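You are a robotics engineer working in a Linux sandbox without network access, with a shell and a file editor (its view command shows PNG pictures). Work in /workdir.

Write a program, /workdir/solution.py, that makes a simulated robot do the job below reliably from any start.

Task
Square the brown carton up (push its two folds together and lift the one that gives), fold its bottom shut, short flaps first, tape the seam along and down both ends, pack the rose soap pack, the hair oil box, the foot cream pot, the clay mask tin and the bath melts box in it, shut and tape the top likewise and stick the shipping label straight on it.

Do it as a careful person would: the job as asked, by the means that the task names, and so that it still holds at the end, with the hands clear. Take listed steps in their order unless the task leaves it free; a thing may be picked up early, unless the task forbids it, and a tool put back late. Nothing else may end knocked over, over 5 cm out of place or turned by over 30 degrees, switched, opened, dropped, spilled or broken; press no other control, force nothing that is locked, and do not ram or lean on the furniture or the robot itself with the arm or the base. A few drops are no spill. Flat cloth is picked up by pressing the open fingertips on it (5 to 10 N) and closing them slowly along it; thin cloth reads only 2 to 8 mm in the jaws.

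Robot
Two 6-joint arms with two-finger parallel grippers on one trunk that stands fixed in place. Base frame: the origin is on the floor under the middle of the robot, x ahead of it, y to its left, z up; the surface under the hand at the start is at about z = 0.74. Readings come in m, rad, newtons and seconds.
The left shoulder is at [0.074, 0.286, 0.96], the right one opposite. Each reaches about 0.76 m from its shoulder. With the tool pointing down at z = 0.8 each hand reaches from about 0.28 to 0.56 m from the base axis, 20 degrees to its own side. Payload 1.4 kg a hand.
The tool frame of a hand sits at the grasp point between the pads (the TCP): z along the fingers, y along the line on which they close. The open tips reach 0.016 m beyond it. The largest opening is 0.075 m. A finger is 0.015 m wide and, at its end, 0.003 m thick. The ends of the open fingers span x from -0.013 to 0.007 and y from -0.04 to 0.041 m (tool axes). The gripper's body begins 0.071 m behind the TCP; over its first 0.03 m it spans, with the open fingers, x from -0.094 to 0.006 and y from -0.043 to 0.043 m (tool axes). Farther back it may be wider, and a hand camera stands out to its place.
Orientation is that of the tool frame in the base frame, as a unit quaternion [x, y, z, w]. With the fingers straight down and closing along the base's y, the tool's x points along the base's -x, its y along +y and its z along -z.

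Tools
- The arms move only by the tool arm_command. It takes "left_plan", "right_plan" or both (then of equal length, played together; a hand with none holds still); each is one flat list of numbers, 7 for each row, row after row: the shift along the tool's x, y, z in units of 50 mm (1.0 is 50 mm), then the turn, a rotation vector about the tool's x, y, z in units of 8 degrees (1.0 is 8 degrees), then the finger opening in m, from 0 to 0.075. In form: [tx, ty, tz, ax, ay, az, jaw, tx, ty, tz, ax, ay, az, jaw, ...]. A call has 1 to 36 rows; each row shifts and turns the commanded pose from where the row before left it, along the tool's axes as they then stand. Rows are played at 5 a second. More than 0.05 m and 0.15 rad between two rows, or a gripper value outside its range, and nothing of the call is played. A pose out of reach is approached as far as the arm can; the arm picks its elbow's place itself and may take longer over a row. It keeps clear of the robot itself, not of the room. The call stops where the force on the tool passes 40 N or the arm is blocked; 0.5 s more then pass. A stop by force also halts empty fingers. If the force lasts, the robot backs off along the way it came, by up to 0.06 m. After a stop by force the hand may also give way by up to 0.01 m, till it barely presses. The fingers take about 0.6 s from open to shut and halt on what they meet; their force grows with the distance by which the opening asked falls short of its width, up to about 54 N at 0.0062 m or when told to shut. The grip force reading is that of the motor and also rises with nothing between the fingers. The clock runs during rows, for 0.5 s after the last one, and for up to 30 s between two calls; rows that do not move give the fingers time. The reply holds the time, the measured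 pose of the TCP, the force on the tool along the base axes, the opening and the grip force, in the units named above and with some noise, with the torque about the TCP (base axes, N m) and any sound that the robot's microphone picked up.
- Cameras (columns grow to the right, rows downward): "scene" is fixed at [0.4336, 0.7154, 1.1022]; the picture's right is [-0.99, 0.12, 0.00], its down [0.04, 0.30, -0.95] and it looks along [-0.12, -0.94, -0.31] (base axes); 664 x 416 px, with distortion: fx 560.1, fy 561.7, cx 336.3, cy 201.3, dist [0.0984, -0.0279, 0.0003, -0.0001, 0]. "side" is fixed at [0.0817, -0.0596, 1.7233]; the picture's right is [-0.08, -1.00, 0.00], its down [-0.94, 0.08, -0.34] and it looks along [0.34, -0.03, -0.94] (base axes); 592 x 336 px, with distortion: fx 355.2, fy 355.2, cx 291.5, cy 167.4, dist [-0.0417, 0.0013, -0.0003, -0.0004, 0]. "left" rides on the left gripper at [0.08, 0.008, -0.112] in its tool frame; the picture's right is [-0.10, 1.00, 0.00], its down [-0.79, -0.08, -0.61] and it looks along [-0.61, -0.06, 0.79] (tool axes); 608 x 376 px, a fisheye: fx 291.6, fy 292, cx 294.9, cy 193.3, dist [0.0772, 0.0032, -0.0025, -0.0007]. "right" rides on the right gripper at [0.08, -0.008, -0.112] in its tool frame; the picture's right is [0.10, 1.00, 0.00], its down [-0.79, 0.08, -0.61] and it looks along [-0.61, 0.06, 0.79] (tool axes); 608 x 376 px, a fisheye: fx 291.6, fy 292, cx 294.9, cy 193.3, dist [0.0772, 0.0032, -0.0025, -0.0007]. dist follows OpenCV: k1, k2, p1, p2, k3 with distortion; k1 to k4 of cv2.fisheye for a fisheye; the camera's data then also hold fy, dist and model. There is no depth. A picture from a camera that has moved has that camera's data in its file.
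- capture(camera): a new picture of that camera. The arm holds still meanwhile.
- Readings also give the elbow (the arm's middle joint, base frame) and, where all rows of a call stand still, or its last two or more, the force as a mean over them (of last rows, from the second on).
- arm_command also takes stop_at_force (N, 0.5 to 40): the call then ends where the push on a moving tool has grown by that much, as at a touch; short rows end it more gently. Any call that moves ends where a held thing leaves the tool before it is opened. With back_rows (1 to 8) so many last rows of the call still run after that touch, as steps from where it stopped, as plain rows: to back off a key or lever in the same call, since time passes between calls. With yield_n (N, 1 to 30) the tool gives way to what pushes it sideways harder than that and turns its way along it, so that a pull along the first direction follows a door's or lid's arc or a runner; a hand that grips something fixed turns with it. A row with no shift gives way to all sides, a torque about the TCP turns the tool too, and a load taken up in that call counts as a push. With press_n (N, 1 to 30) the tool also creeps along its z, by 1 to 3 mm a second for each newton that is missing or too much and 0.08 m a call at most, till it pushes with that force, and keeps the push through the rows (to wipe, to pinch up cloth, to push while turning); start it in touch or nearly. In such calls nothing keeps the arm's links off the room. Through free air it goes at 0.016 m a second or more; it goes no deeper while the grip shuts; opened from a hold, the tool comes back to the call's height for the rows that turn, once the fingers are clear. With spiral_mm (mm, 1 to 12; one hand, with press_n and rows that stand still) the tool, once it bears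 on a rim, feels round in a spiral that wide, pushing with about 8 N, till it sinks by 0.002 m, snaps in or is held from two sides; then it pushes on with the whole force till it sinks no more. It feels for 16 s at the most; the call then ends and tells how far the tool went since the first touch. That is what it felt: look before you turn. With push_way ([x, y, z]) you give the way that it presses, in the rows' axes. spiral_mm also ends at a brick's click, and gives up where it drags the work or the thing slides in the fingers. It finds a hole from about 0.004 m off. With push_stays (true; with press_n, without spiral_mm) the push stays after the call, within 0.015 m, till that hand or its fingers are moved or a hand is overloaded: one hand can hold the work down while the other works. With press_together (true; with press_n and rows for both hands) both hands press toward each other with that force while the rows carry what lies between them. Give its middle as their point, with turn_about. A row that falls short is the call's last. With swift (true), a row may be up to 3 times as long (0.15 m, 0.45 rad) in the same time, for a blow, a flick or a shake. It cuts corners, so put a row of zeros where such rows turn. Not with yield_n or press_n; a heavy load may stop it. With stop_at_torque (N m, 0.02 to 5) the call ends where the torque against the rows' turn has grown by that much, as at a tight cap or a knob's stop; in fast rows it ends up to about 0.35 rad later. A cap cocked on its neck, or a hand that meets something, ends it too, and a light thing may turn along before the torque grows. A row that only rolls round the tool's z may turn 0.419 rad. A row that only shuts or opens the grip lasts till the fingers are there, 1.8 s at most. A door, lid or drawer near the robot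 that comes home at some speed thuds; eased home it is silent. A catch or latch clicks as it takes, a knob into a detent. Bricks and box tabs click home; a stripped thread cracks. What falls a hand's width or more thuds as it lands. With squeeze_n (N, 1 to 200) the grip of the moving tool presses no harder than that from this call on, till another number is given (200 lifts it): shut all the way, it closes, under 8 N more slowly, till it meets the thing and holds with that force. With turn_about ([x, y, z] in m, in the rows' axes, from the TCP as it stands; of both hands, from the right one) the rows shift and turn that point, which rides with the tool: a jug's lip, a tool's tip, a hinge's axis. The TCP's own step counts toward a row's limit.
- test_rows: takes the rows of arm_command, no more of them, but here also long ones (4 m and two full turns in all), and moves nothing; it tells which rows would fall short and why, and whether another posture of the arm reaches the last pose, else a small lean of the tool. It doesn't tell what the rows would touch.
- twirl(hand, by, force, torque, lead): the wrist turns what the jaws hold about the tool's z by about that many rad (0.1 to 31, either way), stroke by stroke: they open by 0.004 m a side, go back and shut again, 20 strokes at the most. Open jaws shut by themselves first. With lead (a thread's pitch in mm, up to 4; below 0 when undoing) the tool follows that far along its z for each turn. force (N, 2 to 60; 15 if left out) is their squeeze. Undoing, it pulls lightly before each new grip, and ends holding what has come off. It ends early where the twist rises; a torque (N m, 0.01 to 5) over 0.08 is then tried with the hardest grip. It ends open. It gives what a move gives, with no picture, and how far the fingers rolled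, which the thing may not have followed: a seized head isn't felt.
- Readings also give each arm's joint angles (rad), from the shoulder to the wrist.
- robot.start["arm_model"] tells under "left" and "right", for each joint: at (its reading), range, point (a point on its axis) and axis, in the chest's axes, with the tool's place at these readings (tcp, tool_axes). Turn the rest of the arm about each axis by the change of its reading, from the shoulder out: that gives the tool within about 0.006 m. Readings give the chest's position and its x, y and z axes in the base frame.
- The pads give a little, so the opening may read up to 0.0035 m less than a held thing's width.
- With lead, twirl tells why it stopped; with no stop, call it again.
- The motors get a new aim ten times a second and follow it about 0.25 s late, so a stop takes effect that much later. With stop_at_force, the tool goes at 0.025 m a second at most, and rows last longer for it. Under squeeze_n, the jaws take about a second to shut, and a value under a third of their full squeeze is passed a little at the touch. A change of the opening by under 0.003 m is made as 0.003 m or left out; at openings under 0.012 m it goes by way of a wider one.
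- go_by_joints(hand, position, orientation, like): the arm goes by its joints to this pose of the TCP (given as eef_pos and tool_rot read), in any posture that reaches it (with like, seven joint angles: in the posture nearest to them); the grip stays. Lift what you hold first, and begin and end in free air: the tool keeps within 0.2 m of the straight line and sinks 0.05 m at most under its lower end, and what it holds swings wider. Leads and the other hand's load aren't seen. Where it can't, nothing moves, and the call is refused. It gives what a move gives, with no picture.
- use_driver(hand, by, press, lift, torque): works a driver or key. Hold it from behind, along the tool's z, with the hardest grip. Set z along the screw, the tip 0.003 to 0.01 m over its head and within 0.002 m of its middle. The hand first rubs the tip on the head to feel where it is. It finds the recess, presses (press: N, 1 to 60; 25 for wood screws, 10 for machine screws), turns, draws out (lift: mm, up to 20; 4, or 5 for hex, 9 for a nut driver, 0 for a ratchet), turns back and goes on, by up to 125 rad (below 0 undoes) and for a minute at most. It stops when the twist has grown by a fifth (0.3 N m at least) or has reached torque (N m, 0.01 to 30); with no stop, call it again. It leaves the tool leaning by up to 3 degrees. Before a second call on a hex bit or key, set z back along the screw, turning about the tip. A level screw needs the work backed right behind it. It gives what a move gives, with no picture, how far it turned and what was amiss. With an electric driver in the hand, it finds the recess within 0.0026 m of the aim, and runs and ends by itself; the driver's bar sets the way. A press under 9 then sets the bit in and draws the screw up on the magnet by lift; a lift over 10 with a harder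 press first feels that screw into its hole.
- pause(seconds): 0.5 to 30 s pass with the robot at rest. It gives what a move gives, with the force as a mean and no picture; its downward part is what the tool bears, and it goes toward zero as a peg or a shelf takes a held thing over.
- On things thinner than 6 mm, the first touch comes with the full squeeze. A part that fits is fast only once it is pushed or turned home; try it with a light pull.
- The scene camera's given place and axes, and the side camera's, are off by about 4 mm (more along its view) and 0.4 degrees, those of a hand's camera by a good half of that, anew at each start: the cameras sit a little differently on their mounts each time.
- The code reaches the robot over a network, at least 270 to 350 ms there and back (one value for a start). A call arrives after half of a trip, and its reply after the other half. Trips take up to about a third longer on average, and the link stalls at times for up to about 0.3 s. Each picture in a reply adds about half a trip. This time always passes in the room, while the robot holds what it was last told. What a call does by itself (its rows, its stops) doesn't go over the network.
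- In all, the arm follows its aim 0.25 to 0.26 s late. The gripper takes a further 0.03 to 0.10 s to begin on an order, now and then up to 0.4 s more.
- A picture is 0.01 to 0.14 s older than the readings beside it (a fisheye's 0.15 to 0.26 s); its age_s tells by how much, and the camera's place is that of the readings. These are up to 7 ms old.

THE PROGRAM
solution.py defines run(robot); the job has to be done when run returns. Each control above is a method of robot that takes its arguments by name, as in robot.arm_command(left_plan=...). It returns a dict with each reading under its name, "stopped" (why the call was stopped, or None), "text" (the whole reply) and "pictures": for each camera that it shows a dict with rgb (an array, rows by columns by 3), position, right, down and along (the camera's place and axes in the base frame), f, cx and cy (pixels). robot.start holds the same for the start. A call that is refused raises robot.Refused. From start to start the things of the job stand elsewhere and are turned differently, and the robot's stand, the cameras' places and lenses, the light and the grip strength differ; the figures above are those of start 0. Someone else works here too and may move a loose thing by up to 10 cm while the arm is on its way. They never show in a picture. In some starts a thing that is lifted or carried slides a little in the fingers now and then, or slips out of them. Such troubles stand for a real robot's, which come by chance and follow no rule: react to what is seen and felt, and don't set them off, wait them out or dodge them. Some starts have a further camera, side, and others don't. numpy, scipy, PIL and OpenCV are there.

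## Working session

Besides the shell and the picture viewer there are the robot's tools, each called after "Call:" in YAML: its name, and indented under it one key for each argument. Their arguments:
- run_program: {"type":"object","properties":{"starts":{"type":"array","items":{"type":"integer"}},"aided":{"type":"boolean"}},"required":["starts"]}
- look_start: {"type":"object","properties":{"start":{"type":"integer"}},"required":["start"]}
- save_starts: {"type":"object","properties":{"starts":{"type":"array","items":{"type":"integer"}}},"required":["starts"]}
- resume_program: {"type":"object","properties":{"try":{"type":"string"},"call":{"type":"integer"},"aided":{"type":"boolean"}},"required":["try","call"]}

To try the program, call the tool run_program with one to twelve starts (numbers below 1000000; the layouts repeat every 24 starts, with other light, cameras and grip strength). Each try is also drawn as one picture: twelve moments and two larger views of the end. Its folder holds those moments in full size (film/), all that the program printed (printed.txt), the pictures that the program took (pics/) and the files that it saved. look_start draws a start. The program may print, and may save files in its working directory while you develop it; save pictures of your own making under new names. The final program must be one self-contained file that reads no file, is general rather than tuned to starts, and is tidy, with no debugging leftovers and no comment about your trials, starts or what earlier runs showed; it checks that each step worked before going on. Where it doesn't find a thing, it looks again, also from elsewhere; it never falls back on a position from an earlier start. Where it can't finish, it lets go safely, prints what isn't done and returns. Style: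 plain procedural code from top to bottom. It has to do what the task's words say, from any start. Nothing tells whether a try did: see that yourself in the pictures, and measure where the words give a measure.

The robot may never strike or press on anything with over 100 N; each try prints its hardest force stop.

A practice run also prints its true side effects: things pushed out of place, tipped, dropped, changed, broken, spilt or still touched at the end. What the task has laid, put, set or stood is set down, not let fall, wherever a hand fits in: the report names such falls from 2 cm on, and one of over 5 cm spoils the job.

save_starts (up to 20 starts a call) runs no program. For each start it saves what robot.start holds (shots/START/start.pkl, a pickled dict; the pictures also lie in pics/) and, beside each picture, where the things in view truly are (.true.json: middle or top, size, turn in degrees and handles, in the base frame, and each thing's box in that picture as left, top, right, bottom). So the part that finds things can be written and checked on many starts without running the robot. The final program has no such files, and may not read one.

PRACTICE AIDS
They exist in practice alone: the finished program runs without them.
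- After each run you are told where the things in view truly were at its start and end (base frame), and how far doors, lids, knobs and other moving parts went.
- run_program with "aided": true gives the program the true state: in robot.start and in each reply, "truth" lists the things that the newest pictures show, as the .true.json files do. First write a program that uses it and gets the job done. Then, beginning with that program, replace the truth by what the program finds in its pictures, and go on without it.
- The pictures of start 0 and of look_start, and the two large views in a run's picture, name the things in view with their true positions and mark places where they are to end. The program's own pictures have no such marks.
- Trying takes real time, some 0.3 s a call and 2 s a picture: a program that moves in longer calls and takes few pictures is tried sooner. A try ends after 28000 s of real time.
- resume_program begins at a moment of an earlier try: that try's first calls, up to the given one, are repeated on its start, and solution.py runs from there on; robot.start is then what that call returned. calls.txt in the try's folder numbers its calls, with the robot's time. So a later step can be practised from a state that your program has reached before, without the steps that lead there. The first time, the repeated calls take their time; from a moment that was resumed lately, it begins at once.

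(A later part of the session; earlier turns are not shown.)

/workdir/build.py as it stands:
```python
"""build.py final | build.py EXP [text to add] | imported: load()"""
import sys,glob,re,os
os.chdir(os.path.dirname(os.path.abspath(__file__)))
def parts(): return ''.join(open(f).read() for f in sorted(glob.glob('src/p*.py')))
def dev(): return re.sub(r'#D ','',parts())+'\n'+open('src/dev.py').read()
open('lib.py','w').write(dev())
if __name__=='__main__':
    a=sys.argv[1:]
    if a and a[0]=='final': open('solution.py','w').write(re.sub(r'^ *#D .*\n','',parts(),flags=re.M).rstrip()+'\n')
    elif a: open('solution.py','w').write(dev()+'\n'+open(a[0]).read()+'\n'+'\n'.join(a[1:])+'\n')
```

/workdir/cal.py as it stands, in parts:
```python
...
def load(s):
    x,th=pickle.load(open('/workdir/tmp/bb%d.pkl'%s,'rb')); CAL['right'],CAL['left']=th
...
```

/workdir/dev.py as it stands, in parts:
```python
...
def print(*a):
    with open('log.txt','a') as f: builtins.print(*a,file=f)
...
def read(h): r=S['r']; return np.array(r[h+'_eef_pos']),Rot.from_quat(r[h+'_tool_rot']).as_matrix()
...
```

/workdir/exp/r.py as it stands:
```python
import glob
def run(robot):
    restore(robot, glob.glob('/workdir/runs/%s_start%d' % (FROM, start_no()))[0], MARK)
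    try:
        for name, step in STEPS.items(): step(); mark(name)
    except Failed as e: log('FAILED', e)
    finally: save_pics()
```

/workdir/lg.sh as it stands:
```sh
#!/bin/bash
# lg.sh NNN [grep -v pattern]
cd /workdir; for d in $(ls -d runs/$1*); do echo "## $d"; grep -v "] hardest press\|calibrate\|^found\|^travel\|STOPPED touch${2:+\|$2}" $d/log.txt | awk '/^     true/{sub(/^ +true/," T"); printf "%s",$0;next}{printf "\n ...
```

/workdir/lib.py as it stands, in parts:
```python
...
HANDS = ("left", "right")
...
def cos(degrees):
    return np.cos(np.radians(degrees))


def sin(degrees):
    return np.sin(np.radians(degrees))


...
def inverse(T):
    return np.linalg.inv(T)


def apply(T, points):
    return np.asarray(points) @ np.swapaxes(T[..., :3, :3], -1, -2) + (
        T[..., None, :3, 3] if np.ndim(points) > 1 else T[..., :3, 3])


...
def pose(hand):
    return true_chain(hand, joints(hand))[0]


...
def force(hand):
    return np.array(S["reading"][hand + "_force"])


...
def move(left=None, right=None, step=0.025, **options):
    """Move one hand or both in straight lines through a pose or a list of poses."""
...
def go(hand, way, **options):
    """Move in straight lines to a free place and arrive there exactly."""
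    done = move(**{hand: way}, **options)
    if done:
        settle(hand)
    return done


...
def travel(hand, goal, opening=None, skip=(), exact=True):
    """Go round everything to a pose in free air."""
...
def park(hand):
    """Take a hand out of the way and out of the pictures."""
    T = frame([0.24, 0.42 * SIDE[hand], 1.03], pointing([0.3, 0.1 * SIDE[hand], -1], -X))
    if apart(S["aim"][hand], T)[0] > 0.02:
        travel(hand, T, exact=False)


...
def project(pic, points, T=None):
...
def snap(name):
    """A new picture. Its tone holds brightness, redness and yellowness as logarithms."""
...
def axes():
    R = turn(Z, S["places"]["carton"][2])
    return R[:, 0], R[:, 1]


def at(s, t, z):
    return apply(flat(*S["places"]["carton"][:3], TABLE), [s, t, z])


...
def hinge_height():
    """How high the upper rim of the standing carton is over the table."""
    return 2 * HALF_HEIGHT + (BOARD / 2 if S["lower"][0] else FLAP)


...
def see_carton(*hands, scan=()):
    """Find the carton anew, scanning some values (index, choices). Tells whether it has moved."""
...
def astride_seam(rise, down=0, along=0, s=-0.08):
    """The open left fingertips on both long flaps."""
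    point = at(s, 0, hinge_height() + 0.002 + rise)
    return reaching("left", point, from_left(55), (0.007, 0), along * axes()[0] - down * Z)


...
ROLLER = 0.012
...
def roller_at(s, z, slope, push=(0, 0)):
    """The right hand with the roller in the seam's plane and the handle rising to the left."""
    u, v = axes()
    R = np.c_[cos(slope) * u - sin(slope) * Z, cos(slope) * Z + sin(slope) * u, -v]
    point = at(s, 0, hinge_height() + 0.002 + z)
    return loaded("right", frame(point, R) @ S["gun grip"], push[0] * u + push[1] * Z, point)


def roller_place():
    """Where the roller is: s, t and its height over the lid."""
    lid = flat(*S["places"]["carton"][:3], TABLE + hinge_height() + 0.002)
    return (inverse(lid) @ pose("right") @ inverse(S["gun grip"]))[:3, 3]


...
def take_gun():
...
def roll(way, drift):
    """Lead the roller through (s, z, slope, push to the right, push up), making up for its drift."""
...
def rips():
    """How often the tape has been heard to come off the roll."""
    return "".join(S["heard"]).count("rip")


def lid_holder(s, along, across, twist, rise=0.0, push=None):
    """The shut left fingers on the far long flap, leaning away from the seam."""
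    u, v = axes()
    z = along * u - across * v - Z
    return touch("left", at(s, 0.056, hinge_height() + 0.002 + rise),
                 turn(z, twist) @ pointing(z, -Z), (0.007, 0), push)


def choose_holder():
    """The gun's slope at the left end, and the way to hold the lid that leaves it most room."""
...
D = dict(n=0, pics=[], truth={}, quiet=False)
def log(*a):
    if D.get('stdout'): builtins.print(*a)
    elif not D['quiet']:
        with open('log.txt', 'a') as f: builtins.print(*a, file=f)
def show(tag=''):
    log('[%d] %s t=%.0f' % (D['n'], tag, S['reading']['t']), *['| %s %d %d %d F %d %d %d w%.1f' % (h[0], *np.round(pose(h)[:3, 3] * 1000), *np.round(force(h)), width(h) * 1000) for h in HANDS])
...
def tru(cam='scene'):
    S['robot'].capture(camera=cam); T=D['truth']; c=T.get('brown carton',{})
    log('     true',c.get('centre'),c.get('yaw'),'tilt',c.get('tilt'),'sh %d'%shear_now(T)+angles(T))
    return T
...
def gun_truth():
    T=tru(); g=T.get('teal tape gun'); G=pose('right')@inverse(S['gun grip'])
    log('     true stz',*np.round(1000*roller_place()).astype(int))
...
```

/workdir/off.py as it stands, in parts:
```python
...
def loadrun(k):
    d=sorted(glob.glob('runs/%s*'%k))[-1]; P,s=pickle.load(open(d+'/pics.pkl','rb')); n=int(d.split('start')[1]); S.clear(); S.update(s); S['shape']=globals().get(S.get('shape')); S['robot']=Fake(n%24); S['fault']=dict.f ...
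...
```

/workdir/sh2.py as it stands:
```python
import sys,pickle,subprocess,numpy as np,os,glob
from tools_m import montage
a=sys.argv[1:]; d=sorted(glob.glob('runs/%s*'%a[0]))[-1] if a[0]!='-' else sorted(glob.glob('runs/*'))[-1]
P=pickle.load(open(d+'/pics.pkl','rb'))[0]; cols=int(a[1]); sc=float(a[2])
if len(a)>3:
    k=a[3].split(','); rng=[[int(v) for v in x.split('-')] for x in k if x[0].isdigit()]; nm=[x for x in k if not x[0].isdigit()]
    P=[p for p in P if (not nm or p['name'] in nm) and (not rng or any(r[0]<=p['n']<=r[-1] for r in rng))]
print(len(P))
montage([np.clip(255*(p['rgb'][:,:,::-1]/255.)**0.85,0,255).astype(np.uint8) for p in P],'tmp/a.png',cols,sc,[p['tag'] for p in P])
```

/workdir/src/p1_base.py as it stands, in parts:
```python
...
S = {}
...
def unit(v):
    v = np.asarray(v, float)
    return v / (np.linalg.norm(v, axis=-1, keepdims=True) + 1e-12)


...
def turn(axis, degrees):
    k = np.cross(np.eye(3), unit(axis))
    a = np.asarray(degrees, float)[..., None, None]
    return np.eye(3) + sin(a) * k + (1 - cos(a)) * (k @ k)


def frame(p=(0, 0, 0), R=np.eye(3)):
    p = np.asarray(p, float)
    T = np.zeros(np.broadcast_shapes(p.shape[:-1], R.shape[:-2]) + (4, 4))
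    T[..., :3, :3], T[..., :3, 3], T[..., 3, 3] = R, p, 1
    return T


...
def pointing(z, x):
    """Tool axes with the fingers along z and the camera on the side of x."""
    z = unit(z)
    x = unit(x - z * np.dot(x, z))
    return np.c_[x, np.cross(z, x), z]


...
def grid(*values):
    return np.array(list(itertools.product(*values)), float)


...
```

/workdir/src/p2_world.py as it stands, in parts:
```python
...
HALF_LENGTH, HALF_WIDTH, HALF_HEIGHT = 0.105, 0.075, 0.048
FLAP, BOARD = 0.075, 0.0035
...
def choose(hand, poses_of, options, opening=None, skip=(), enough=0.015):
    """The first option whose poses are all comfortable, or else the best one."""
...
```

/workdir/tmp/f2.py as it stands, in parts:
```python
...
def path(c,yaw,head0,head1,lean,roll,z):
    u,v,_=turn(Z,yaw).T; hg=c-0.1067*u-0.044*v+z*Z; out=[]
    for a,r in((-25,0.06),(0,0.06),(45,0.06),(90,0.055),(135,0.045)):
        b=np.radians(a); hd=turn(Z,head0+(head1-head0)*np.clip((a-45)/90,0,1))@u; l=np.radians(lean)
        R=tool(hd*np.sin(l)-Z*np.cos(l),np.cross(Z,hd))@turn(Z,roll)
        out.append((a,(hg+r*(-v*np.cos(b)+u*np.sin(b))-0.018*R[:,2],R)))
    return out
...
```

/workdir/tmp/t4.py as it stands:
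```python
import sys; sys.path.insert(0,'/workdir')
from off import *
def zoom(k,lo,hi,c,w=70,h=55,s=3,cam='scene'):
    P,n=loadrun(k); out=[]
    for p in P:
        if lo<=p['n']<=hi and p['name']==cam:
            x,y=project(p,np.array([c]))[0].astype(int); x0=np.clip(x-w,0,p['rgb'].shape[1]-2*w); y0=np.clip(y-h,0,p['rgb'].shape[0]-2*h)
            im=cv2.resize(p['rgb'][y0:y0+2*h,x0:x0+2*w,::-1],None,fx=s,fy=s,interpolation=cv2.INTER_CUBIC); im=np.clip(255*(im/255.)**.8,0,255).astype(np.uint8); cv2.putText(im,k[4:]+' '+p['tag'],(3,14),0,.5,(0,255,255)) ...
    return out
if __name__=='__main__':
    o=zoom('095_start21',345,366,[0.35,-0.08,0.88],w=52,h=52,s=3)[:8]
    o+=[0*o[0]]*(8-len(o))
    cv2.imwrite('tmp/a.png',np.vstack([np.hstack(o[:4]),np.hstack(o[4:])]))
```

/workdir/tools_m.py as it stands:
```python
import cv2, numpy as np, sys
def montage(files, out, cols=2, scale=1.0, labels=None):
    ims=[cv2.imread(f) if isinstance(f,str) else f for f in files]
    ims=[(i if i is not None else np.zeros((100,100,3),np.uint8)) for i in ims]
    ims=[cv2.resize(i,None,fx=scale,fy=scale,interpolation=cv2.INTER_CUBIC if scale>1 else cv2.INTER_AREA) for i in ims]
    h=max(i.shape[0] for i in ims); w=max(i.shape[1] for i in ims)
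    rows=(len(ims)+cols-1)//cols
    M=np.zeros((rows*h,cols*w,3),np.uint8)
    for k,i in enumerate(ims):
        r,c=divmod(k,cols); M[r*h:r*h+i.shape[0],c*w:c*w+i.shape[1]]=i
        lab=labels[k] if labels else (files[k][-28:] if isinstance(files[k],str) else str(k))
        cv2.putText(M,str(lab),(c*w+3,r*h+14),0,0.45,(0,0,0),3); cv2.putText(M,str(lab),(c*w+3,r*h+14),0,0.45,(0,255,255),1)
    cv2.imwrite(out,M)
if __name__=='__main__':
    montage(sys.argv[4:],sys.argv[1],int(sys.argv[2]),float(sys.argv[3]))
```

```bash
cd /workdir; cat > tmp/x1.py <<'EOF'
def to_held():
    take_gun()
    end = HALF_LENGTH + BOARD
    side = end + ROLLER
    drift = np.zeros(3)
    go("right", [roller_at(side + 0.03, -0.02, 97), roller_at(side + 0.015, -0.075, 97)])
    roll([(side + 0.005, -0.075, 97, 0, 0)], drift)
    for z, push in ((-0.075, 4), (-0.07, 7), (-0.05, 7), (-0.03, 7), (-0.015, 7), (-0.004, 6)):
        move(left=astride_seam(0, 22, 0.6 * push))
        roll([(side, z, 97, -push, 0)], drift)
    move(left=astride_seam(0, 20, 1))
    roll([(side - 0.002, -0.002, 97, -1, 0), (side - 0.004, 0.008, 95, -1, 0), (end, 0.012, 91, 0, 0),
          (end - 0.012, ROLLER, 87, 0, -3), (0.07, ROLLER, 82, 0, -7), (0.02, ROLLER, 78, 0, -7)], drift)
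    slope, how = choose_holder()
    move(left=[astride_seam(0.01), astride_seam(0.04, s=-0.095)])
    park("left")
    roll([(s, ROLLER, np.interp(s, [-0.09, 0.02], [slope, 78]), 0, -7)
          for s in np.linspace(0.005, -0.09, 8)], drift)
    see_carton()
    travel("left", lid_holder(*how, 0.03), 0.0)
    move(left=lid_holder(*how, 0, -22 * Z), step=0.01)
    S['x'] = (slope, how, drift); show('held'); gun_truth()
def st(tag=''):
    log('   [%d]' % D['n'], tag, 'at', *np.round(1000 * roller_place()).astype(int), 'F', *np.round(force('right') @ turn(Z, S['places']['carton'][2])).astype(int), 'rips', rips())
def to_down():
    slope, how, drift = S['x']; side = HALF_LENGTH + BOARD + ROLLER
    roll([(-0.098, ROLLER, slope, 0, -7)], drift); st(); drift[0] = 0
    roll([(-side - 0.006, 0.012, slope, 0, 0), (-side - 0.006, -0.012, slope, 0, 0)], drift); st(); snap('scene')
    for z, push in ((-0.013, 3), (-0.014, 7), (-0.025, 8), (-0.038, 8), (-0.05, 8)):
        move(left=lid_holder(*how, 0, -22 * Z - 0.6 * push * axes()[0]))
        roll([(-side, z, slope, push, 0)], drift); st()
    snap('scene')
def to_view():
    slope, how, drift = S['x']; side = HALF_LENGTH + BOARD + ROLLER
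    move(left=lid_holder(*how, 0, -22 * Z))
    roll([(-side - 0.003, -0.05, slope, 0, 0)], drift); st(); snap('scene')
    move(left=lid_holder(*how, 0.04)); st(); snap('scene')
    u, v = axes()
    def view(a, b, c, d): 
        p = at(-0.13 - a, b, hinge_height() + c); w = unit(turn(Z, d) @ -v)
        return [frame(p, pointing(-Z + 0.25 * w, -w))]
    how2, room = choose('left', view, grid([0, 0.03], [0.1, 0.13], [-0.03, 0, 0.03], [0, 20, 40, 60]), 0.075)
    log(how2, room)
    travel('left', view(*how2)[0], 0.075); snap('left'); st(); tru()
EOF
python3 build.py exp/r.py "FROM='095';MARK='ready5';STEPS=dict(held=lambda:to_held(),down=lambda:to_down(),view=lambda:to_view())" "$(cat tmp/x1.py)"; grep -n "^def choose" -A16 src/p2_world.py; grep -n "^def pointing" -A8 src/p1_base.py
```

```text
118:def choose(hand, poses_of, options, opening=None, skip=(), enough=0.015):
119-    """The first option whose poses are all comfortable, or else the best one."""
120-    best, chosen = -np.inf, None
121-    for option in options:
122-        poses = np.array(poses_of(*option))
123-        if joints_for(hand, poses)[1].min() * 0.1 <= best:
124-            continue
125-        score = ease(hand, poses, opening, skip).min()
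126-        if score > best + 0.001:
127-            best, chosen = score, tuple(option)
128-        if best >= enough:
129-            break
130-    #D log("choose", hand, poses_of.__name__, np.array(chosen), "ease %.3f" % best)
131-    return chosen, best
132-
133-
109:def pointing(z, x):
110-    """Tool axes with the fingers along z and the camera on the side of x."""
111-    z = unit(z)
112-    x = unit(x - z * np.dot(x, z))
113-    return np.c_[x, np.cross(z, x), z]
114-
115-
116-def tip_at(point, R, x=0.0, y=0.0):
117-    """The pose that puts the spot (x, y) of the fingers' end on a point."""
```

Call:
resume_program:
  try: "095_start21"
  call: 268
  aided: true

```text
start 21: the program ran to its end; ended at 684 s after 83 calls; force stops 0; side effects: order gun is still touched; picture: runs/097_start21/film.png
truly, at the start (base frame, m): brown carton middle [0.425, -0.055, 0.742], turned -90.0 degrees; rose soap pack middle [0.282, 0.244, 0.754], turned -91.0 degrees; brown carton inside top [0.383, -0.055, 0.818], turned -90.0 degrees; hair oil box middle [0.371, 0.323, 0.757], turned -178.0 degrees; foot cream pot middle [0.379, 0.224, 0.759], turned 116.0 degrees; clay mask tin middle [0.375, 0.123, 0.754], turned 92.0 degrees; bath melts box middle [0.611, 0.04, 0.758], turned -162.0 degrees; shipping label middle [0.54, 0.215, 0.815], turned -90.0 degrees; brown carton left bottom flap middle [0.343, -0.025, 0.748], turned to 0.0 degrees (shut 90.0, open 0.0); brown carton front bottom flap middle [0.339, -0.055, 0.742], turned to 0.0 degrees (shut 90.0, open 0.0); purple face cloth middle [0.352, 0.485, 0.768], its own corners [[0.375, 0.597, 0.743], [0.41, 0.48, 0.745], [0.318, 0.37, 0.743], [0.416, 0.502, 0.786]], 21% lying open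; brown carton back bottom flap middle [0.339, -0.205, 0.751], turned to 0.0 degrees (shut 90.0, open 0.0); brown carton left wall middle [0.425, -0.025, 0.748], turned to 2.0 degrees (shut 90.0, open 0.0); brown carton right bottom flap middle [0.343, -0.235, 0.744], turned to -0.0 degrees (shut 90.0, open 0.0); brown carton back wall middle [0.425, -0.205, 0.751], turned to 178.0 degrees (shut 90.0, open 0.0); brown carton left top flap middle [0.507, -0.025, 0.748], turned to 0.0 degrees (shut 90.0, open 0.0)
truly, at the end (base frame, m): rose soap pack middle [0.282, 0.244, 0.754], turned -91.0 degrees; brown carton inside top [0.37, -0.159, 0.906], turned -51.0 degrees; hair oil box middle [0.371, 0.323, 0.757], turned -178.0 degrees; foot cream pot middle [0.379, 0.224, 0.759], turned 116.0 degrees; clay mask tin middle [0.374, 0.126, 0.754], turned 91.0 degrees; bath melts box middle [0.611, 0.04, 0.758], turned -162.0 degrees; shipping label middle [0.54, 0.215, 0.815], turned -90.0 degrees; teal tape gun middle [0.244, 0.016, 0.977], turned -51.0 degrees; brown carton left bottom flap middle [0.328, -0.109, 0.908], turned to 90.0 degrees (shut 90.0, open 0.0); brown carton left wall middle [0.306, -0.078, 0.864], turned to 87.4 degrees (shut 90.0, open 0.0); brown carton back wall middle [0.434, -0.116, 0.864], turned to 92.6 degrees (shut 90.0, open 0.0); brown carton back bottom flap middle [0.404, -0.14, 0.912], turned to 90.3 degrees (shut 90.0, open 0.0); brown carton left top flap middle [0.306, -0.078, 0.782], turned to -0.0 degrees (shut 90.0, open 0.0); brown carton back top flap middle [0.435, -0.116, 0.778], turned to -0.8 degrees (shut 90.0, open 0.0); brown carton front bottom flap middle [0.34, -0.183, 0.912], turned to 90.2 degrees (shut 90.0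, open 0.0); brown carton right bottom flap middle [0.416, -0.214, 0.908], turned to 90.0 degrees (shut 90.0, open 0.0)
truly, parts that move: brown carton left bottom flap turns from 90 (shut) to 0 (open) degrees: 0 at the start, 0 to 124.6 on the way, 90 at the end; brown carton front bottom flap turns from 90 (shut) to 0 (open) degrees: 0 at the start, -2.1 to 90.3 on the way, 90.2 at the end; brown carton back bottom flap turns from 90 (shut) to 0 (open) degrees: 0 at the start, -23.2 to 90.3 on the way, 90.3 at the end; brown carton left wall turns from 90 (shut) to 0 (open) degrees: 2 at the start, 2 to 134.9 on the way, 87.4 at the end; brown carton right bottom flap turns from 90 (shut) to 0 (open) degrees: -0 at the start, -0.4 to 125.6 on the way, 90 at the end; brown carton back wall turns from 90 (shut) to 0 (open) degrees: 178 at the start, 45.1 to 178 on the way, 92.6 at the end; brown carton left top flap turns from 90 (shut) to 0 (open) degrees: 0 at the start, 0 to 0 on the way, -0 at the end; soap dispenser pump slides from 0 (shut) to 13 (open) mm: -0 at the start, -0 to -0 on the way, -0 at the end
```

```bash
cd /workdir; ./lg.sh 097
```

```text
## runs/097_start21

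 seen gun [ 0.609 -0.335 40.999] 0.61 err 139 52 yaw -0.0
 in hand [ 0.001 -0. -0.001 0.399 0.041 -0.828] 0.59
 [306] roll 70 12 at 98 -4 5 drift -4 2 -2 F 6 2 1 rips 3
 [307] roll 20 12 at 19 12 14 drift -4 -4 -2 F 2 1 5 rips 4
holder [(0.025, 33), (0.025, 24), (0.025, 15)]
 [310] roll 5 12 at -6 8 14 drift 2 -8 -2 F 1 2 4 rips 5
 [315] roll -62 12 at -54 -7 12 drift -1 -6 -2 F 2 -1 6 rips 7
 seen [ 0.373 -0.155 -52.849 87.827 89.909 86.687 89.099 87.372] 0.77 err 2 2 yaw -0.8 sh 87
[323] held t=648 | l 372 -65 916 F 1 4 26 w0.0 | r 240 26 1054 F -2 -2 4 w21.8 T [0.301, -0.207, 0.863] -52.0 tilt 90 sh 87 T stz -78 -7 11
== held5 at call 324 t=648 
 [325] at -100 3 11 F 4 -1 2 rips 10
 [326] roll -126 12 at -138 9 3 drift 6 -7 3 F 4 -2 -5 rips 10
 [328] at -123 -3 -10 F 0 -1 -2 rips 10
 [331] at -118 -2 -12 F -4 -1 -3 rips 10
 [333] at -115 -1 -12 F -7 -2 -4 rips 11
 [335] at -113 0 -23 F -8 -2 -2 rips 11
 [337] at -113 1 -36 F -8 -2 -2 rips 11
 [339] at -113 1 -47 F -8 0 -1 rips 11
== down5 at call 340 t=668 
 [343] at -124 2 -52 F 3 -1 -4 rips 11
 [345] at -126 2 -52 F 3 -2 -4 rips 11
choose left view [ 0. 0.13 0.03 60. ] ease 0.011
(np.float64(0.0), np.float64(0.13), np.float64(0.03), np.float64(60.0)) 0.010627646184031714
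 [350] at -126 3 -52 F 2 -1 -3 rips 11 T None None tilt None sh 87
== view5 at call 351 t=682 
```

```bash
cd /workdir; cat > tmp/z.py <<'EOF'
import sys; sys.path.insert(0,'/workdir'); sys.path.insert(0,'/workdir/tmp')
from t4 import *
k=sys.argv[1]; lo,hi=int(sys.argv[2]),int(sys.argv[3]); cam=sys.argv[4]; c=[float(x) for x in sys.argv[5].split(',')]; w=int(sys.argv[6]); s=float(sys.argv[7]); cols=int(sys.argv[8])
o=zoom(k,lo,hi,c,w=w,h=w,s=s,cam=cam)
o+=[0*o[0]]*(-len(o)%cols)
cv2.imwrite(sys.argv[9] if len(sys.argv)>9 else 'tmp/a.png',np.vstack([np.hstack(o[i:i+cols]) for i in range(0,len(o),cols)]))
EOF
python3 tmp/z.py 097_start21 324 352 scene 0.31,-0.07,0.88 50 3 5; python3 tmp/z.py 097_start21 346 352 left 0.3,-0.07,0.88 130 2.5 1 tmp/b.png
```

```text
(no output)
```

View /workdir/tmp/a.png

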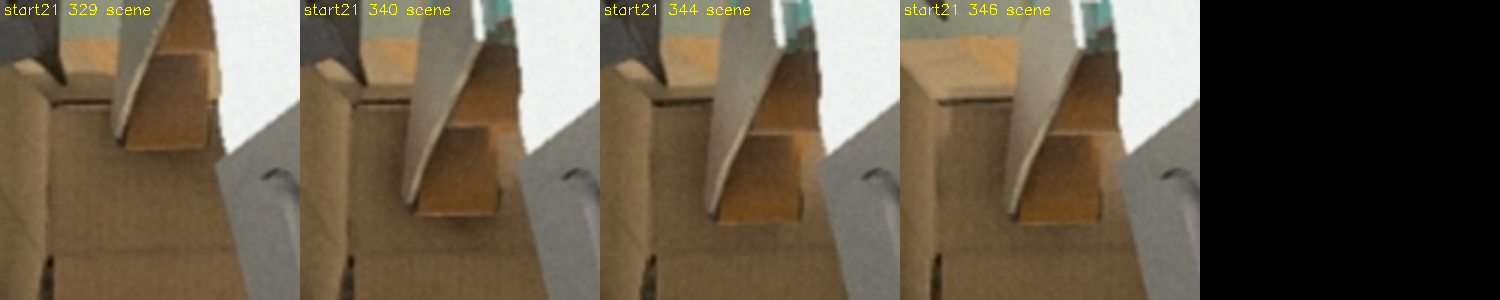

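View /workdir/tmp/b.png

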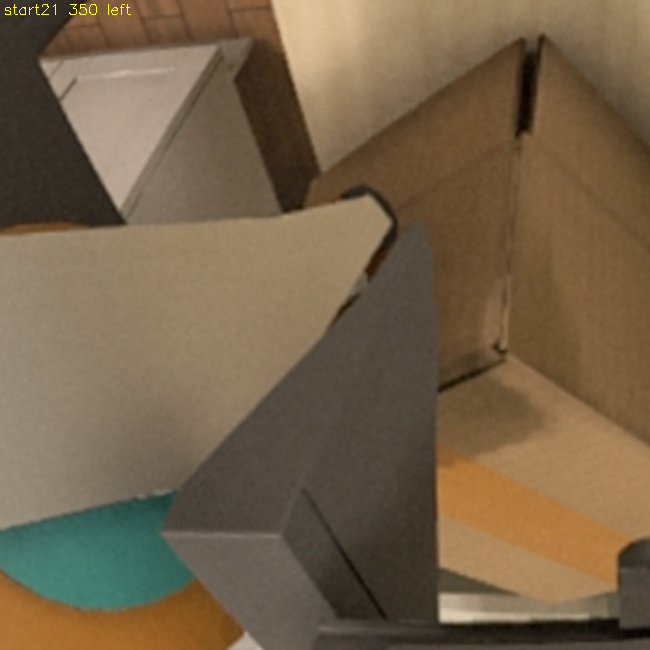

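```bash
cd /workdir; grep -n "^def gun_blocks" -A22 src/p6_things.py; python3 sh2.py 096_start21 3 1.0 left,right,0-1000 2>&1 | tail -3; ls runs/096*/
```

```text
52:def gun_blocks(x, y, yaw):
53-    """Roll, handle and roller of the tape gun that lies with its roller at (x, y)."""
54-    T = flat(x, y, yaw, GUN_HEIGHT)
55-    return [block((-0.157, -0.049), (0.006, 0.114), (-0.024, 0.024), T, True),
56-            block((-0.29, -0.163), (0.0205, 0.0425), (-0.016, 0.018), T),
57-            block((-0.012, 0.012), (-0.012, 0.012), (-0.024, 0.024), T, True)]
58-
59-
60-def card_blocks(x, y, yaw):
61-    """The instruction card that leans at the back of the table, and the room behind it."""
62-    T = flat(x, y, yaw, TABLE)
63-    return [block((0, 0.003), (-0.21, 0.21), (0, 0.3), T @ frame(R=turn(Y, 27))),
64-            block((0.01, 0.3), (-0.21, 0.21), (0, 0.02), T)]
65-
66-
67-def ring(x, y, z, along, across, n=10):
68-    angles = np.arange(n) * 360 / n
69-    return np.c_[x + along * cos(angles), y + across * sin(angles), np.full(n, z)]
70-
71-
72-def look_of(name):
73-    """A thing's shape, its coloured parts, and the headings (from, to, step) it may have."""
74-    if name == "carton":
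4
calls.txt
film
film.png
log.txt
mark_a2.pkl
pics
pics.pkl
printed.txt
solution.py
```

View /workdir/tmp/a.png

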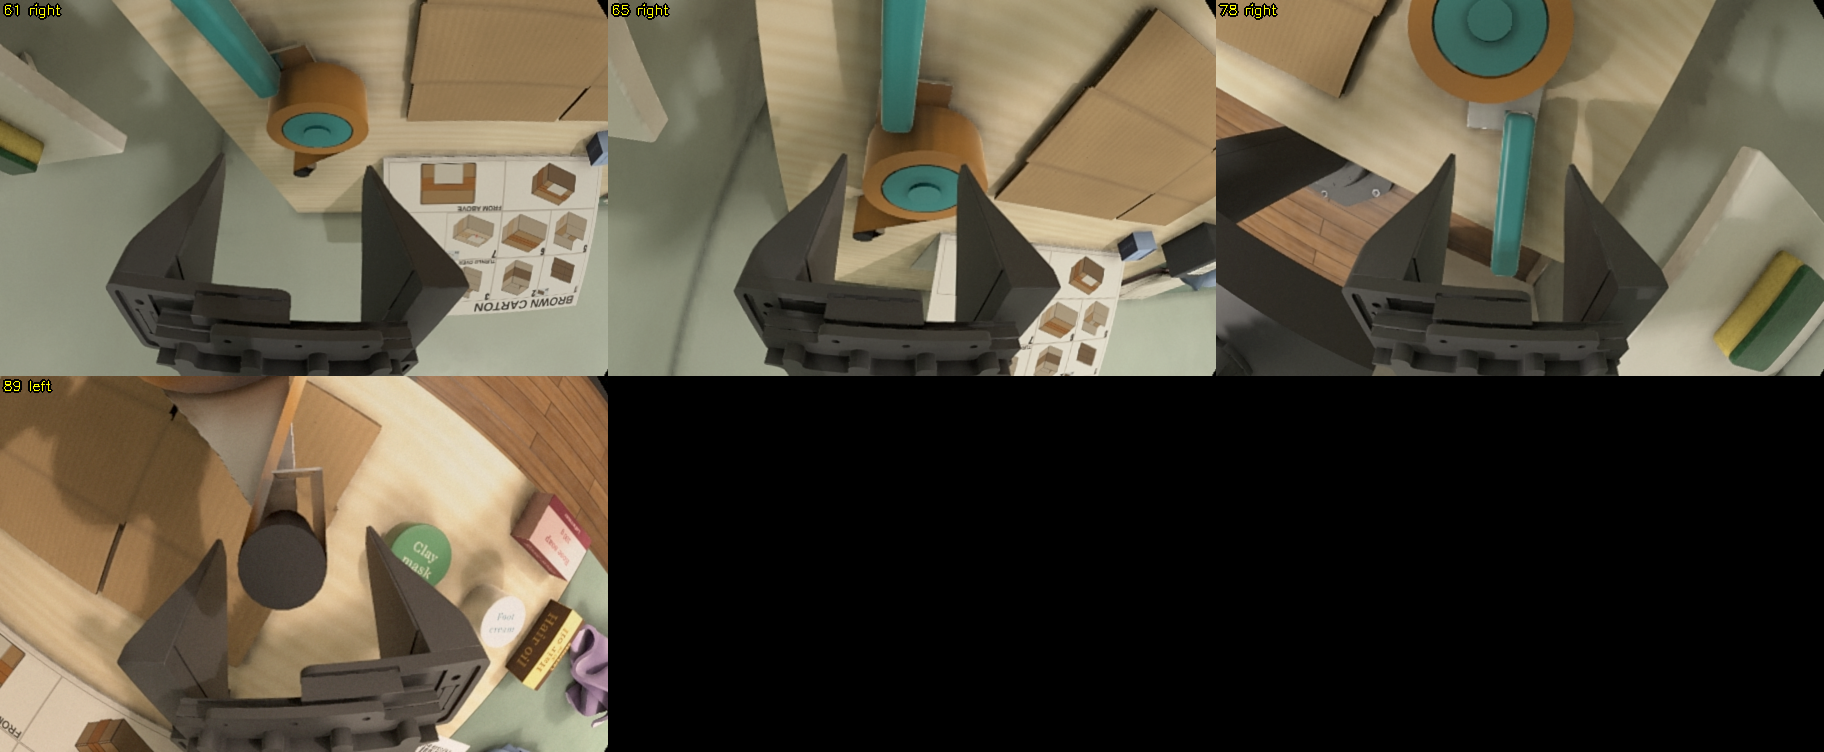

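```bash
cd /workdir; cat runs/096_start21/log.txt | tail -8; grep -n "def a(" -A16 runs/096_start21/solution.py; cat off.py | head -40
```

```text
   seen gun [ 0.519 -0.42  21.778] 0.67 err 60 6 yaw 11.8
travel right 2 corners 11 rows
choose left view [  0.1 240.  -15. ] ease 0.005
travel left 3 corners 21 rows
choose left view [  0.1 210.  -15. ] ease -0.004
choose left view [  0.1 210.  -15. ] ease -0.001
choose left view [  0.1 300.  -15. ] ease -0.001
== a2 at call 89 t=226 
import sys,glob; sys.path[:0]=['/workdir','/workdir/tmp']
import lib; from lib import *; from fake import Fake; import model; from tools_m import montage
D['stdout']=1
def loadrun(k):
    d=sorted(glob.glob('runs/%s*'%k))[-1]; P,s=pickle.load(open(d+'/pics.pkl','rb')); n=int(d.split('start')[1]); S.clear(); S.update(s); S['shape']=globals().get(S.get('shape')); S['robot']=Fake(n%24); S['fault']=dict.fromkeys(HANDS,USUAL_FAULT) if k.startswith('045') else S['fault']; return [develop(p) for p in P],n
def overlay(pic,blocks,cover=(),s=1,im=None):
    if im is None: im=cv2.resize(pic['rgb'][:,:,::-1],None,fx=s,fy=s,interpolation=cv2.INTER_CUBIC); e=cv2.resize(cv2.morphologyEx(pic['free'],cv2.MORPH_GRADIENT,np.ones((2,2))),im.shape[1::-1]); im[e>0]=(255,255,0)
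    m=edge_marks(pic,blocks,cover)
    for p in (project(pic,mark_points(blocks,m))+0.5)*s-0.5: cv2.circle(im,tuple(np.round(p*8).astype(int).tolist()),10,(0,0,255),-1,cv2.LINE_AA,3)
    return im
def prep(n):
    P,s=pickle.load(open('tmp/prep%d.pkl'%n,'rb')); S.clear(); S.update(s); S['robot']=Fake(n%24); return P
def crops(pics,c,B,k,w=140,h=110,s=2,cover=()):
    sc=[in_view(p,c+grid([-.04,0,.04],[-.04,.04],[0]))[1].mean()**3/np.linalg.norm(p['eye']-c) for p in pics]; out=[]
    for i in np.argsort(sc)[::-1][:k]:
        p=pics[i]; x,y=project(p,c[None])[0].astype(int); x0=np.clip(x-w,0,p['rgb'].shape[1]-2*w); y0=np.clip(y-h,0,p['rgb'].shape[0]-2*h); out.append(overlay(p,B,cover,s=s)[s*y0:s*(y0+2*h),s*x0:s*(x0+2*w)])
    return out
def ortho(pics,z=TABLE,x=(0.1,0.95),y=(-0.8,0.6),r=0.0025):
    xs=np.arange(x[1],x[0],-r); ys=np.arange(y[1],y[0],-r); P=np.stack([*np.meshgrid(xs,ys,indexing='ij'),np.full((len(xs),len(ys)),z)],-1); st=[]
    for p in pics:
        (a,b),s=in_view(p,P); im=p['rgb'][a,b].astype(np.float32); im[~s]=np.nan; st.append(im)
    import warnings; warnings.simplefilter('ignore'); im=np.nan_to_num(np.nanmedian(st,0))[:,:,::-1].astype(np.uint8).copy()
    for v in np.arange(0.1,1,0.1): cv2.line(im,(0,int((x[1]-v)/r)),(12,int((x[1]-v)/r)),(0,0,255))
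    return im
```

```bash
cd /workdir; cat > tmp/g3.py <<'EOF'
import sys; sys.path.insert(0,'/workdir')
from off import *
P,n=loadrun('096_start21'); p=P[-1]
G=pose('right')@inverse(S['gun grip'])
im=cv2.resize(p['rgb'][:,:,::-1],None,fx=2,fy=2,interpolation=cv2.INTER_CUBIC)
def dot(q,c,t=''):
    x,y=(project(p,apply(G,np.array([q])))[0]+.5)*2; cv2.circle(im,(int(x),int(y)),3,c,-1); cv2.putText(im,t,(int(x)+4,int(y)),0,.5,c)
for z,c in((0.024,(0,0,255)),(-0.024,(255,0,0))):
    dot((0,0,z),c,'O%+d'%(z*1000)); dot((0,0.02,z),c,'+y'); dot((-0.04,0,z),c,'-x')
    for a in range(0,360,10): dot((-0.103+0.054*cos(a),0.06+0.054*sin(a),z),c)
print(apply(inverse(G),p['eye']))
cv2.imwrite('tmp/a.png',im[:600,200:1000])
EOF
python3 tmp/g3.py
```

```text
[-0.01   0.015  0.098]
```

View /workdir/tmp/a.png

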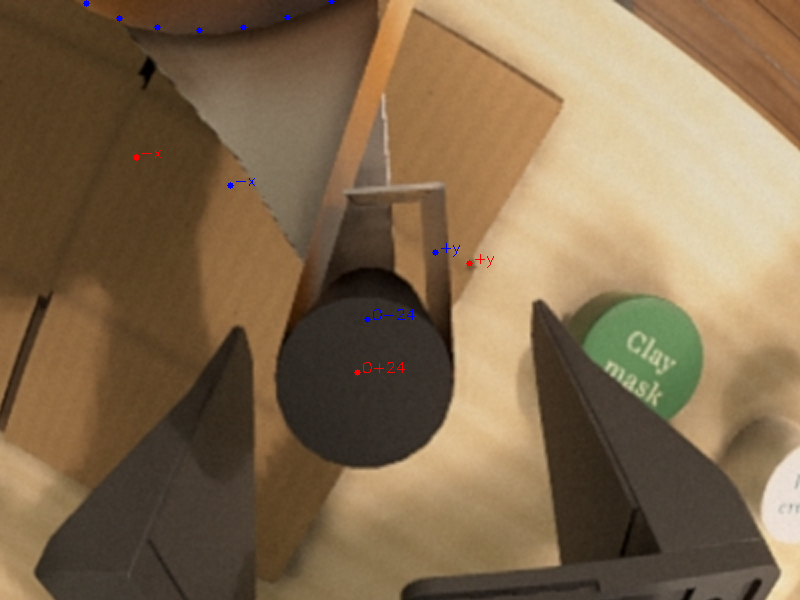

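```bash
cd /workdir; cat >> tmp/x1.py <<'EOF'
def probe(seq):
    side = HALF_LENGTH + BOARD + ROLLER
    park('left'); st(); tru()
    for d, z, slope in seq:
        go('right', roller_at(-side - d, z, slope), step=0.008); st('%d %d %d' % (d * 1000, z * 1000, slope)); snap('scene'); log('     true', D['truth'].get('brown carton left wall', {}).get('centre'))
        if 'snap' in ''.join(S['heard']): break
    move(right=[roller_at(-side - 0.035, z, slope), roller_at(-side - 0.06, 0.05, slope)], step=0.01); st()
    snap('scene'); tru()
EOF
python3 build.py exp/r.py "FROM='097';MARK='view5';STEPS=dict(a=lambda:probe([(.004,-.06,33),(.004,-.07,33),(.006,-.08,33),(.006,-.08,40),(.006,-.08,45),(.006,-.08,50),(.006,-.08,54),(.007,-.08,58),(.008,-.08,62),(.01,-.082,66),(.012,-.084,70)]))" "$(cat tmp/x1.py)"
```

```text
(no output)
```

Call:
resume_program:
  try: "097_start21"
  call: 351
  aided: true

```text
start 21: the program ran to its end; ended at 728 s after 36 calls; force stops 0; side effects: order gun is still touched; picture: runs/098_start21/film.png
truly, at the start (base frame, m): brown carton middle [0.425, -0.055, 0.742], turned -90.0 degrees; rose soap pack middle [0.282, 0.244, 0.754], turned -91.0 degrees; brown carton inside top [0.383, -0.055, 0.818], turned -90.0 degrees; hair oil box middle [0.371, 0.323, 0.757], turned -178.0 degrees; foot cream pot middle [0.379, 0.224, 0.759], turned 116.0 degrees; clay mask tin middle [0.375, 0.123, 0.754], turned 92.0 degrees; bath melts box middle [0.611, 0.04, 0.758], turned -162.0 degrees; shipping label middle [0.54, 0.215, 0.815], turned -90.0 degrees; brown carton left bottom flap middle [0.343, -0.025, 0.748], turned to 0.0 degrees (shut 90.0, open 0.0); brown carton front bottom flap middle [0.339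, -0.055, 0.742], turned to 0.0 degrees (shut 90.0, open 0.0); purple face cloth middle [0.352, 0.485, 0.768], its own corners [[0.375, 0.597, 0.743], [0.41, 0.48, 0.745], [0.318, 0.37, 0.743], [0.416, 0.502, 0.786]], 21% lying open; brown carton back bottom flap middle [0.339, -0.205, 0.751], turned to 0.0 degrees (shut 90.0, open 0.0); brown carton left wall middle [0.425, -0.025, 0.748], turned to 2.0 degrees (shut 90.0, open 0.0); brown carton right bottom flap middle [0.343, -0.235, 0.744], turned to -0.0 degrees (shut 90.0, open 0.0); brown carton back wall middle [0.425, -0.205, 0.751], turned to 178.0 degrees (shut 90.0, open 0.0); brown carton left top flap middle [0.507, -0.025, 0.748], turned to 0.0 degrees (shut 90.0, open 0.0)
truly, at the end (base frame, m): brown carton middle [0.329, -0.232, 0.864], turned -50.0 degrees; rose soap pack middle [0.282, 0.244, 0.754], turned -91.0 degrees; brown carton inside top [0.388, -0.182, 0.906], turned -50.0 degrees; hair oil box middle [0.371, 0.323, 0.757], turned -178.0 degrees; foot cream pot middle [0.379, 0.224, 0.759], turned 116.0 degrees; clay mask tin middle [0.374, 0.126, 0.754], turned 91.0 degrees; bath melts box middle [0.611, 0.04, 0.758], turned -162.0 degrees; shipping label middle [0.54, 0.215, 0.815], turned -90.0 degrees; teal tape gun middle [0.26, -0.009, 1.106], turned -52.0 degrees; purple face cloth middle [0.352, 0.485, 0.768], its own corners [[0.375, 0.597, 0.743], [0.41, 0.48, 0.745], [0.318, 0.37, 0.743], [0.416, 0.502, 0.786]], 21% lying open; brown carton left bottom flap middle [0.345, -0.133, 0.908], turned to 89.9 degrees (shut 90.0, open 0.0); brown carton left wall middle [0.321, -0.103, 0.864], turned to 87.4 degrees (shut 90.0, open 0.0); brown carton back bottom flap middle [0.422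, -0.162, 0.912], turned to 90.2 degrees (shut 90.0, open 0.0); brown carton front bottom flap middle [0.358, -0.207, 0.912], turned to 90.2 degrees (shut 90.0, open 0.0); brown carton back wall middle [0.451, -0.138, 0.864], turned to 92.6 degrees (shut 90.0, open 0.0); brown carton left top flap middle [0.321, -0.103, 0.782], turned to -0.0 degrees (shut 90.0, open 0.0)
truly, parts that move: brown carton left bottom flap turns from 90 (shut) to 0 (open) degrees: 0 at the start, 0 to 90 on the way, 89.9 at the end; brown carton front bottom flap turns from 90 (shut) to 0 (open) degrees: 0 at the start, 0 to 90.3 on the way, 90.2 at the end; brown carton back bottom flap turns from 90 (shut) to 0 (open) degrees: 0 at the start, 0 to 90.3 on the way, 90.2 at the end; brown carton left wall turns from 90 (shut) to 0 (open) degrees: 2 at the start, 2 to 87.4 on the way, 87.4 at the end; brown carton right bottom flap turns from 90 (shut) to 0 (open) degrees: -0 at the start, -0 to 90 on the way, 90 at the end; brown carton back wall turns from 90 (shut) to 0 (open) degrees: 178 at the start, 92.6 to 178 on the way, 92.6 at the end; brown carton left top flap turns from 90 (shut) to 0 (open) degrees: 0 at the start, 0 to 0 on the way, -0 at the end; brown carton right wall turns from 90 (shut) to 0 (open) degrees: 87.4 at the start, 87.4 to 87.4 on the way, 87.4 at the end
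```

```bash
cd /workdir; ./lg.sh 098; python3 tmp/z.py 098_start21 324 452 scene 0.31,-0.07,0.88 50 3 6
```

```text
## runs/098_start21

 [352] at -126 3 -52 F 2 0 -3 rips 11 T [0.31, -0.207, 0.864] -51.0 tilt 90 sh 87
 [356] 4 -60 33 at -127 2 -61 F -1 1 -4 rips 11 T [0.306, -0.078, 0.864]
 [359] 4 -70 33 at -125 0 -70 F 1 -1 -2 rips 11 T [0.306, -0.078, 0.864]
 [361] 6 -80 33 at -127 0 -79 F 0 1 -2 rips 11 T [0.306, -0.078, 0.864]
 [364] 6 -80 40 at -127 0 -82 F -2 1 -4 rips 11 T [0.306, -0.078, 0.864]
 [368] 6 -80 45 at -127 -1 -82 F 0 0 -6 rips 11 T [0.306, -0.078, 0.864]
 [372] 6 -80 50 at -128 0 -82 F 0 -1 -4 rips 11 T [0.306, -0.078, 0.864]
 [375] 6 -80 54 at -127 0 -81 F -3 2 -4 rips 11 T [0.307, -0.081, 0.864]
 [377] 7 -80 58 at -127 0 -80 F -4 2 -4 rips 11 T [0.31, -0.085, 0.864]
 [379] 8 -80 62 at -128 0 -79 F -3 3 -3 rips 11 T [0.313, -0.089, 0.864]
 [381] 10 -82 66 at -130 0 -83 F -2 2 -4 rips 11 T [0.318, -0.097, 0.864]
 [383] 12 -84 70 at -132 -1 -85 F -3 2 -3 rips 11 T [0.321, -0.103, 0.864]
 [385] heard: snap
 [385] at -184 -2 48 F 2 -1 -7 rips 11 T [0.329, -0.232, 0.864] -50.0 tilt 90 sh 87
== a5 at call 387 t=727 
```

View /workdir/tmp/a.png

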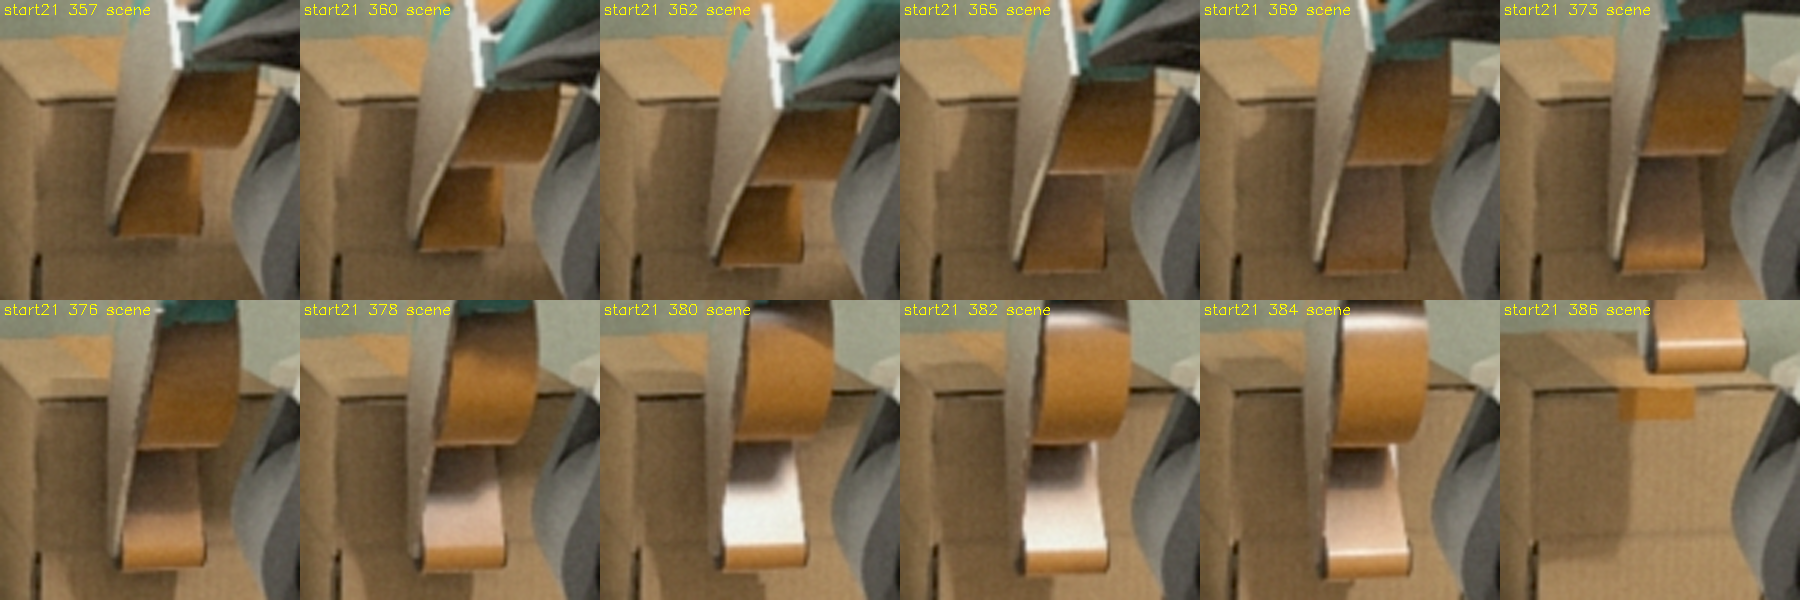

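```bash
cd /workdir; cat > tmp/ends.py <<'EOF'
import sys; sys.path.insert(0,'/workdir'); sys.path.insert(0,'/workdir/tmp')
from off import *
import re
out=[]
for k in sys.argv[1:]:
    d=sorted(glob.glob('runs/%s*'%k))[-1]; L=open(d+'/log.txt').read()
    P,s=pickle.load(open(d+'/pics.pkl','rb'))
    for m in re.finditer(r'\[(\d+)\] laid',L):
        n=int(m[1]); q=[p for p in P if p['n']>n and p['name'] in HANDS][:2]
        for p in q:
            im=cv2.resize(p['rgb'][:330,104:504,::-1],None,fx=.9,fy=.9,interpolation=cv2.INTER_AREA); im=np.clip(255*(im/255.)**.8,0,255).astype(np.uint8); cv2.putText(im,k[4:]+' '+p['tag'],(3,14),0,.5,(0,255,255)); out.append(im)
out+=[0*out[0]]*(-len(out)%4)
cv2.imwrite('tmp/a.png',np.vstack([np.hstack(out[i:i+4]) for i in range(0,len(out),4)]))
EOF
python3 tmp/ends.py 095_start16 095_start7 095_start13; grep -n "^def snap" -A22 src/p4_vision.py
```

```text
68:def snap(name):
69-    """A new picture. Its tone holds brightness, redness and yellowness as logarithms."""
70-    shot = S["robot"].capture(camera=name)["pictures"][name]
71-    pic = {key: shot[key] for key in ("rgb", "f", "cx", "cy")}
72-    pic.update(name=name, given=given_frame(shot), fy=shot.get("fy", shot["f"]),
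73-               model=shot.get("model"), dist=np.array(shot.get("dist", np.zeros(5)), float),
74-               arms={hand: (joints(hand), width(hand)) for hand in HANDS},
75-               held=dict(S["held"]))
76-    if name in HANDS:
77-        pic["q"] = solve_arm(name, pic["given"] @ inverse(S["mount"][name]))[0]
78-    #D keep_pic(pic)
79-    return develop(pic)
80-
81-
82-def fixed_cameras():
83-    return [name for name in S["fault"] if name not in HANDS]
84-
85-
```

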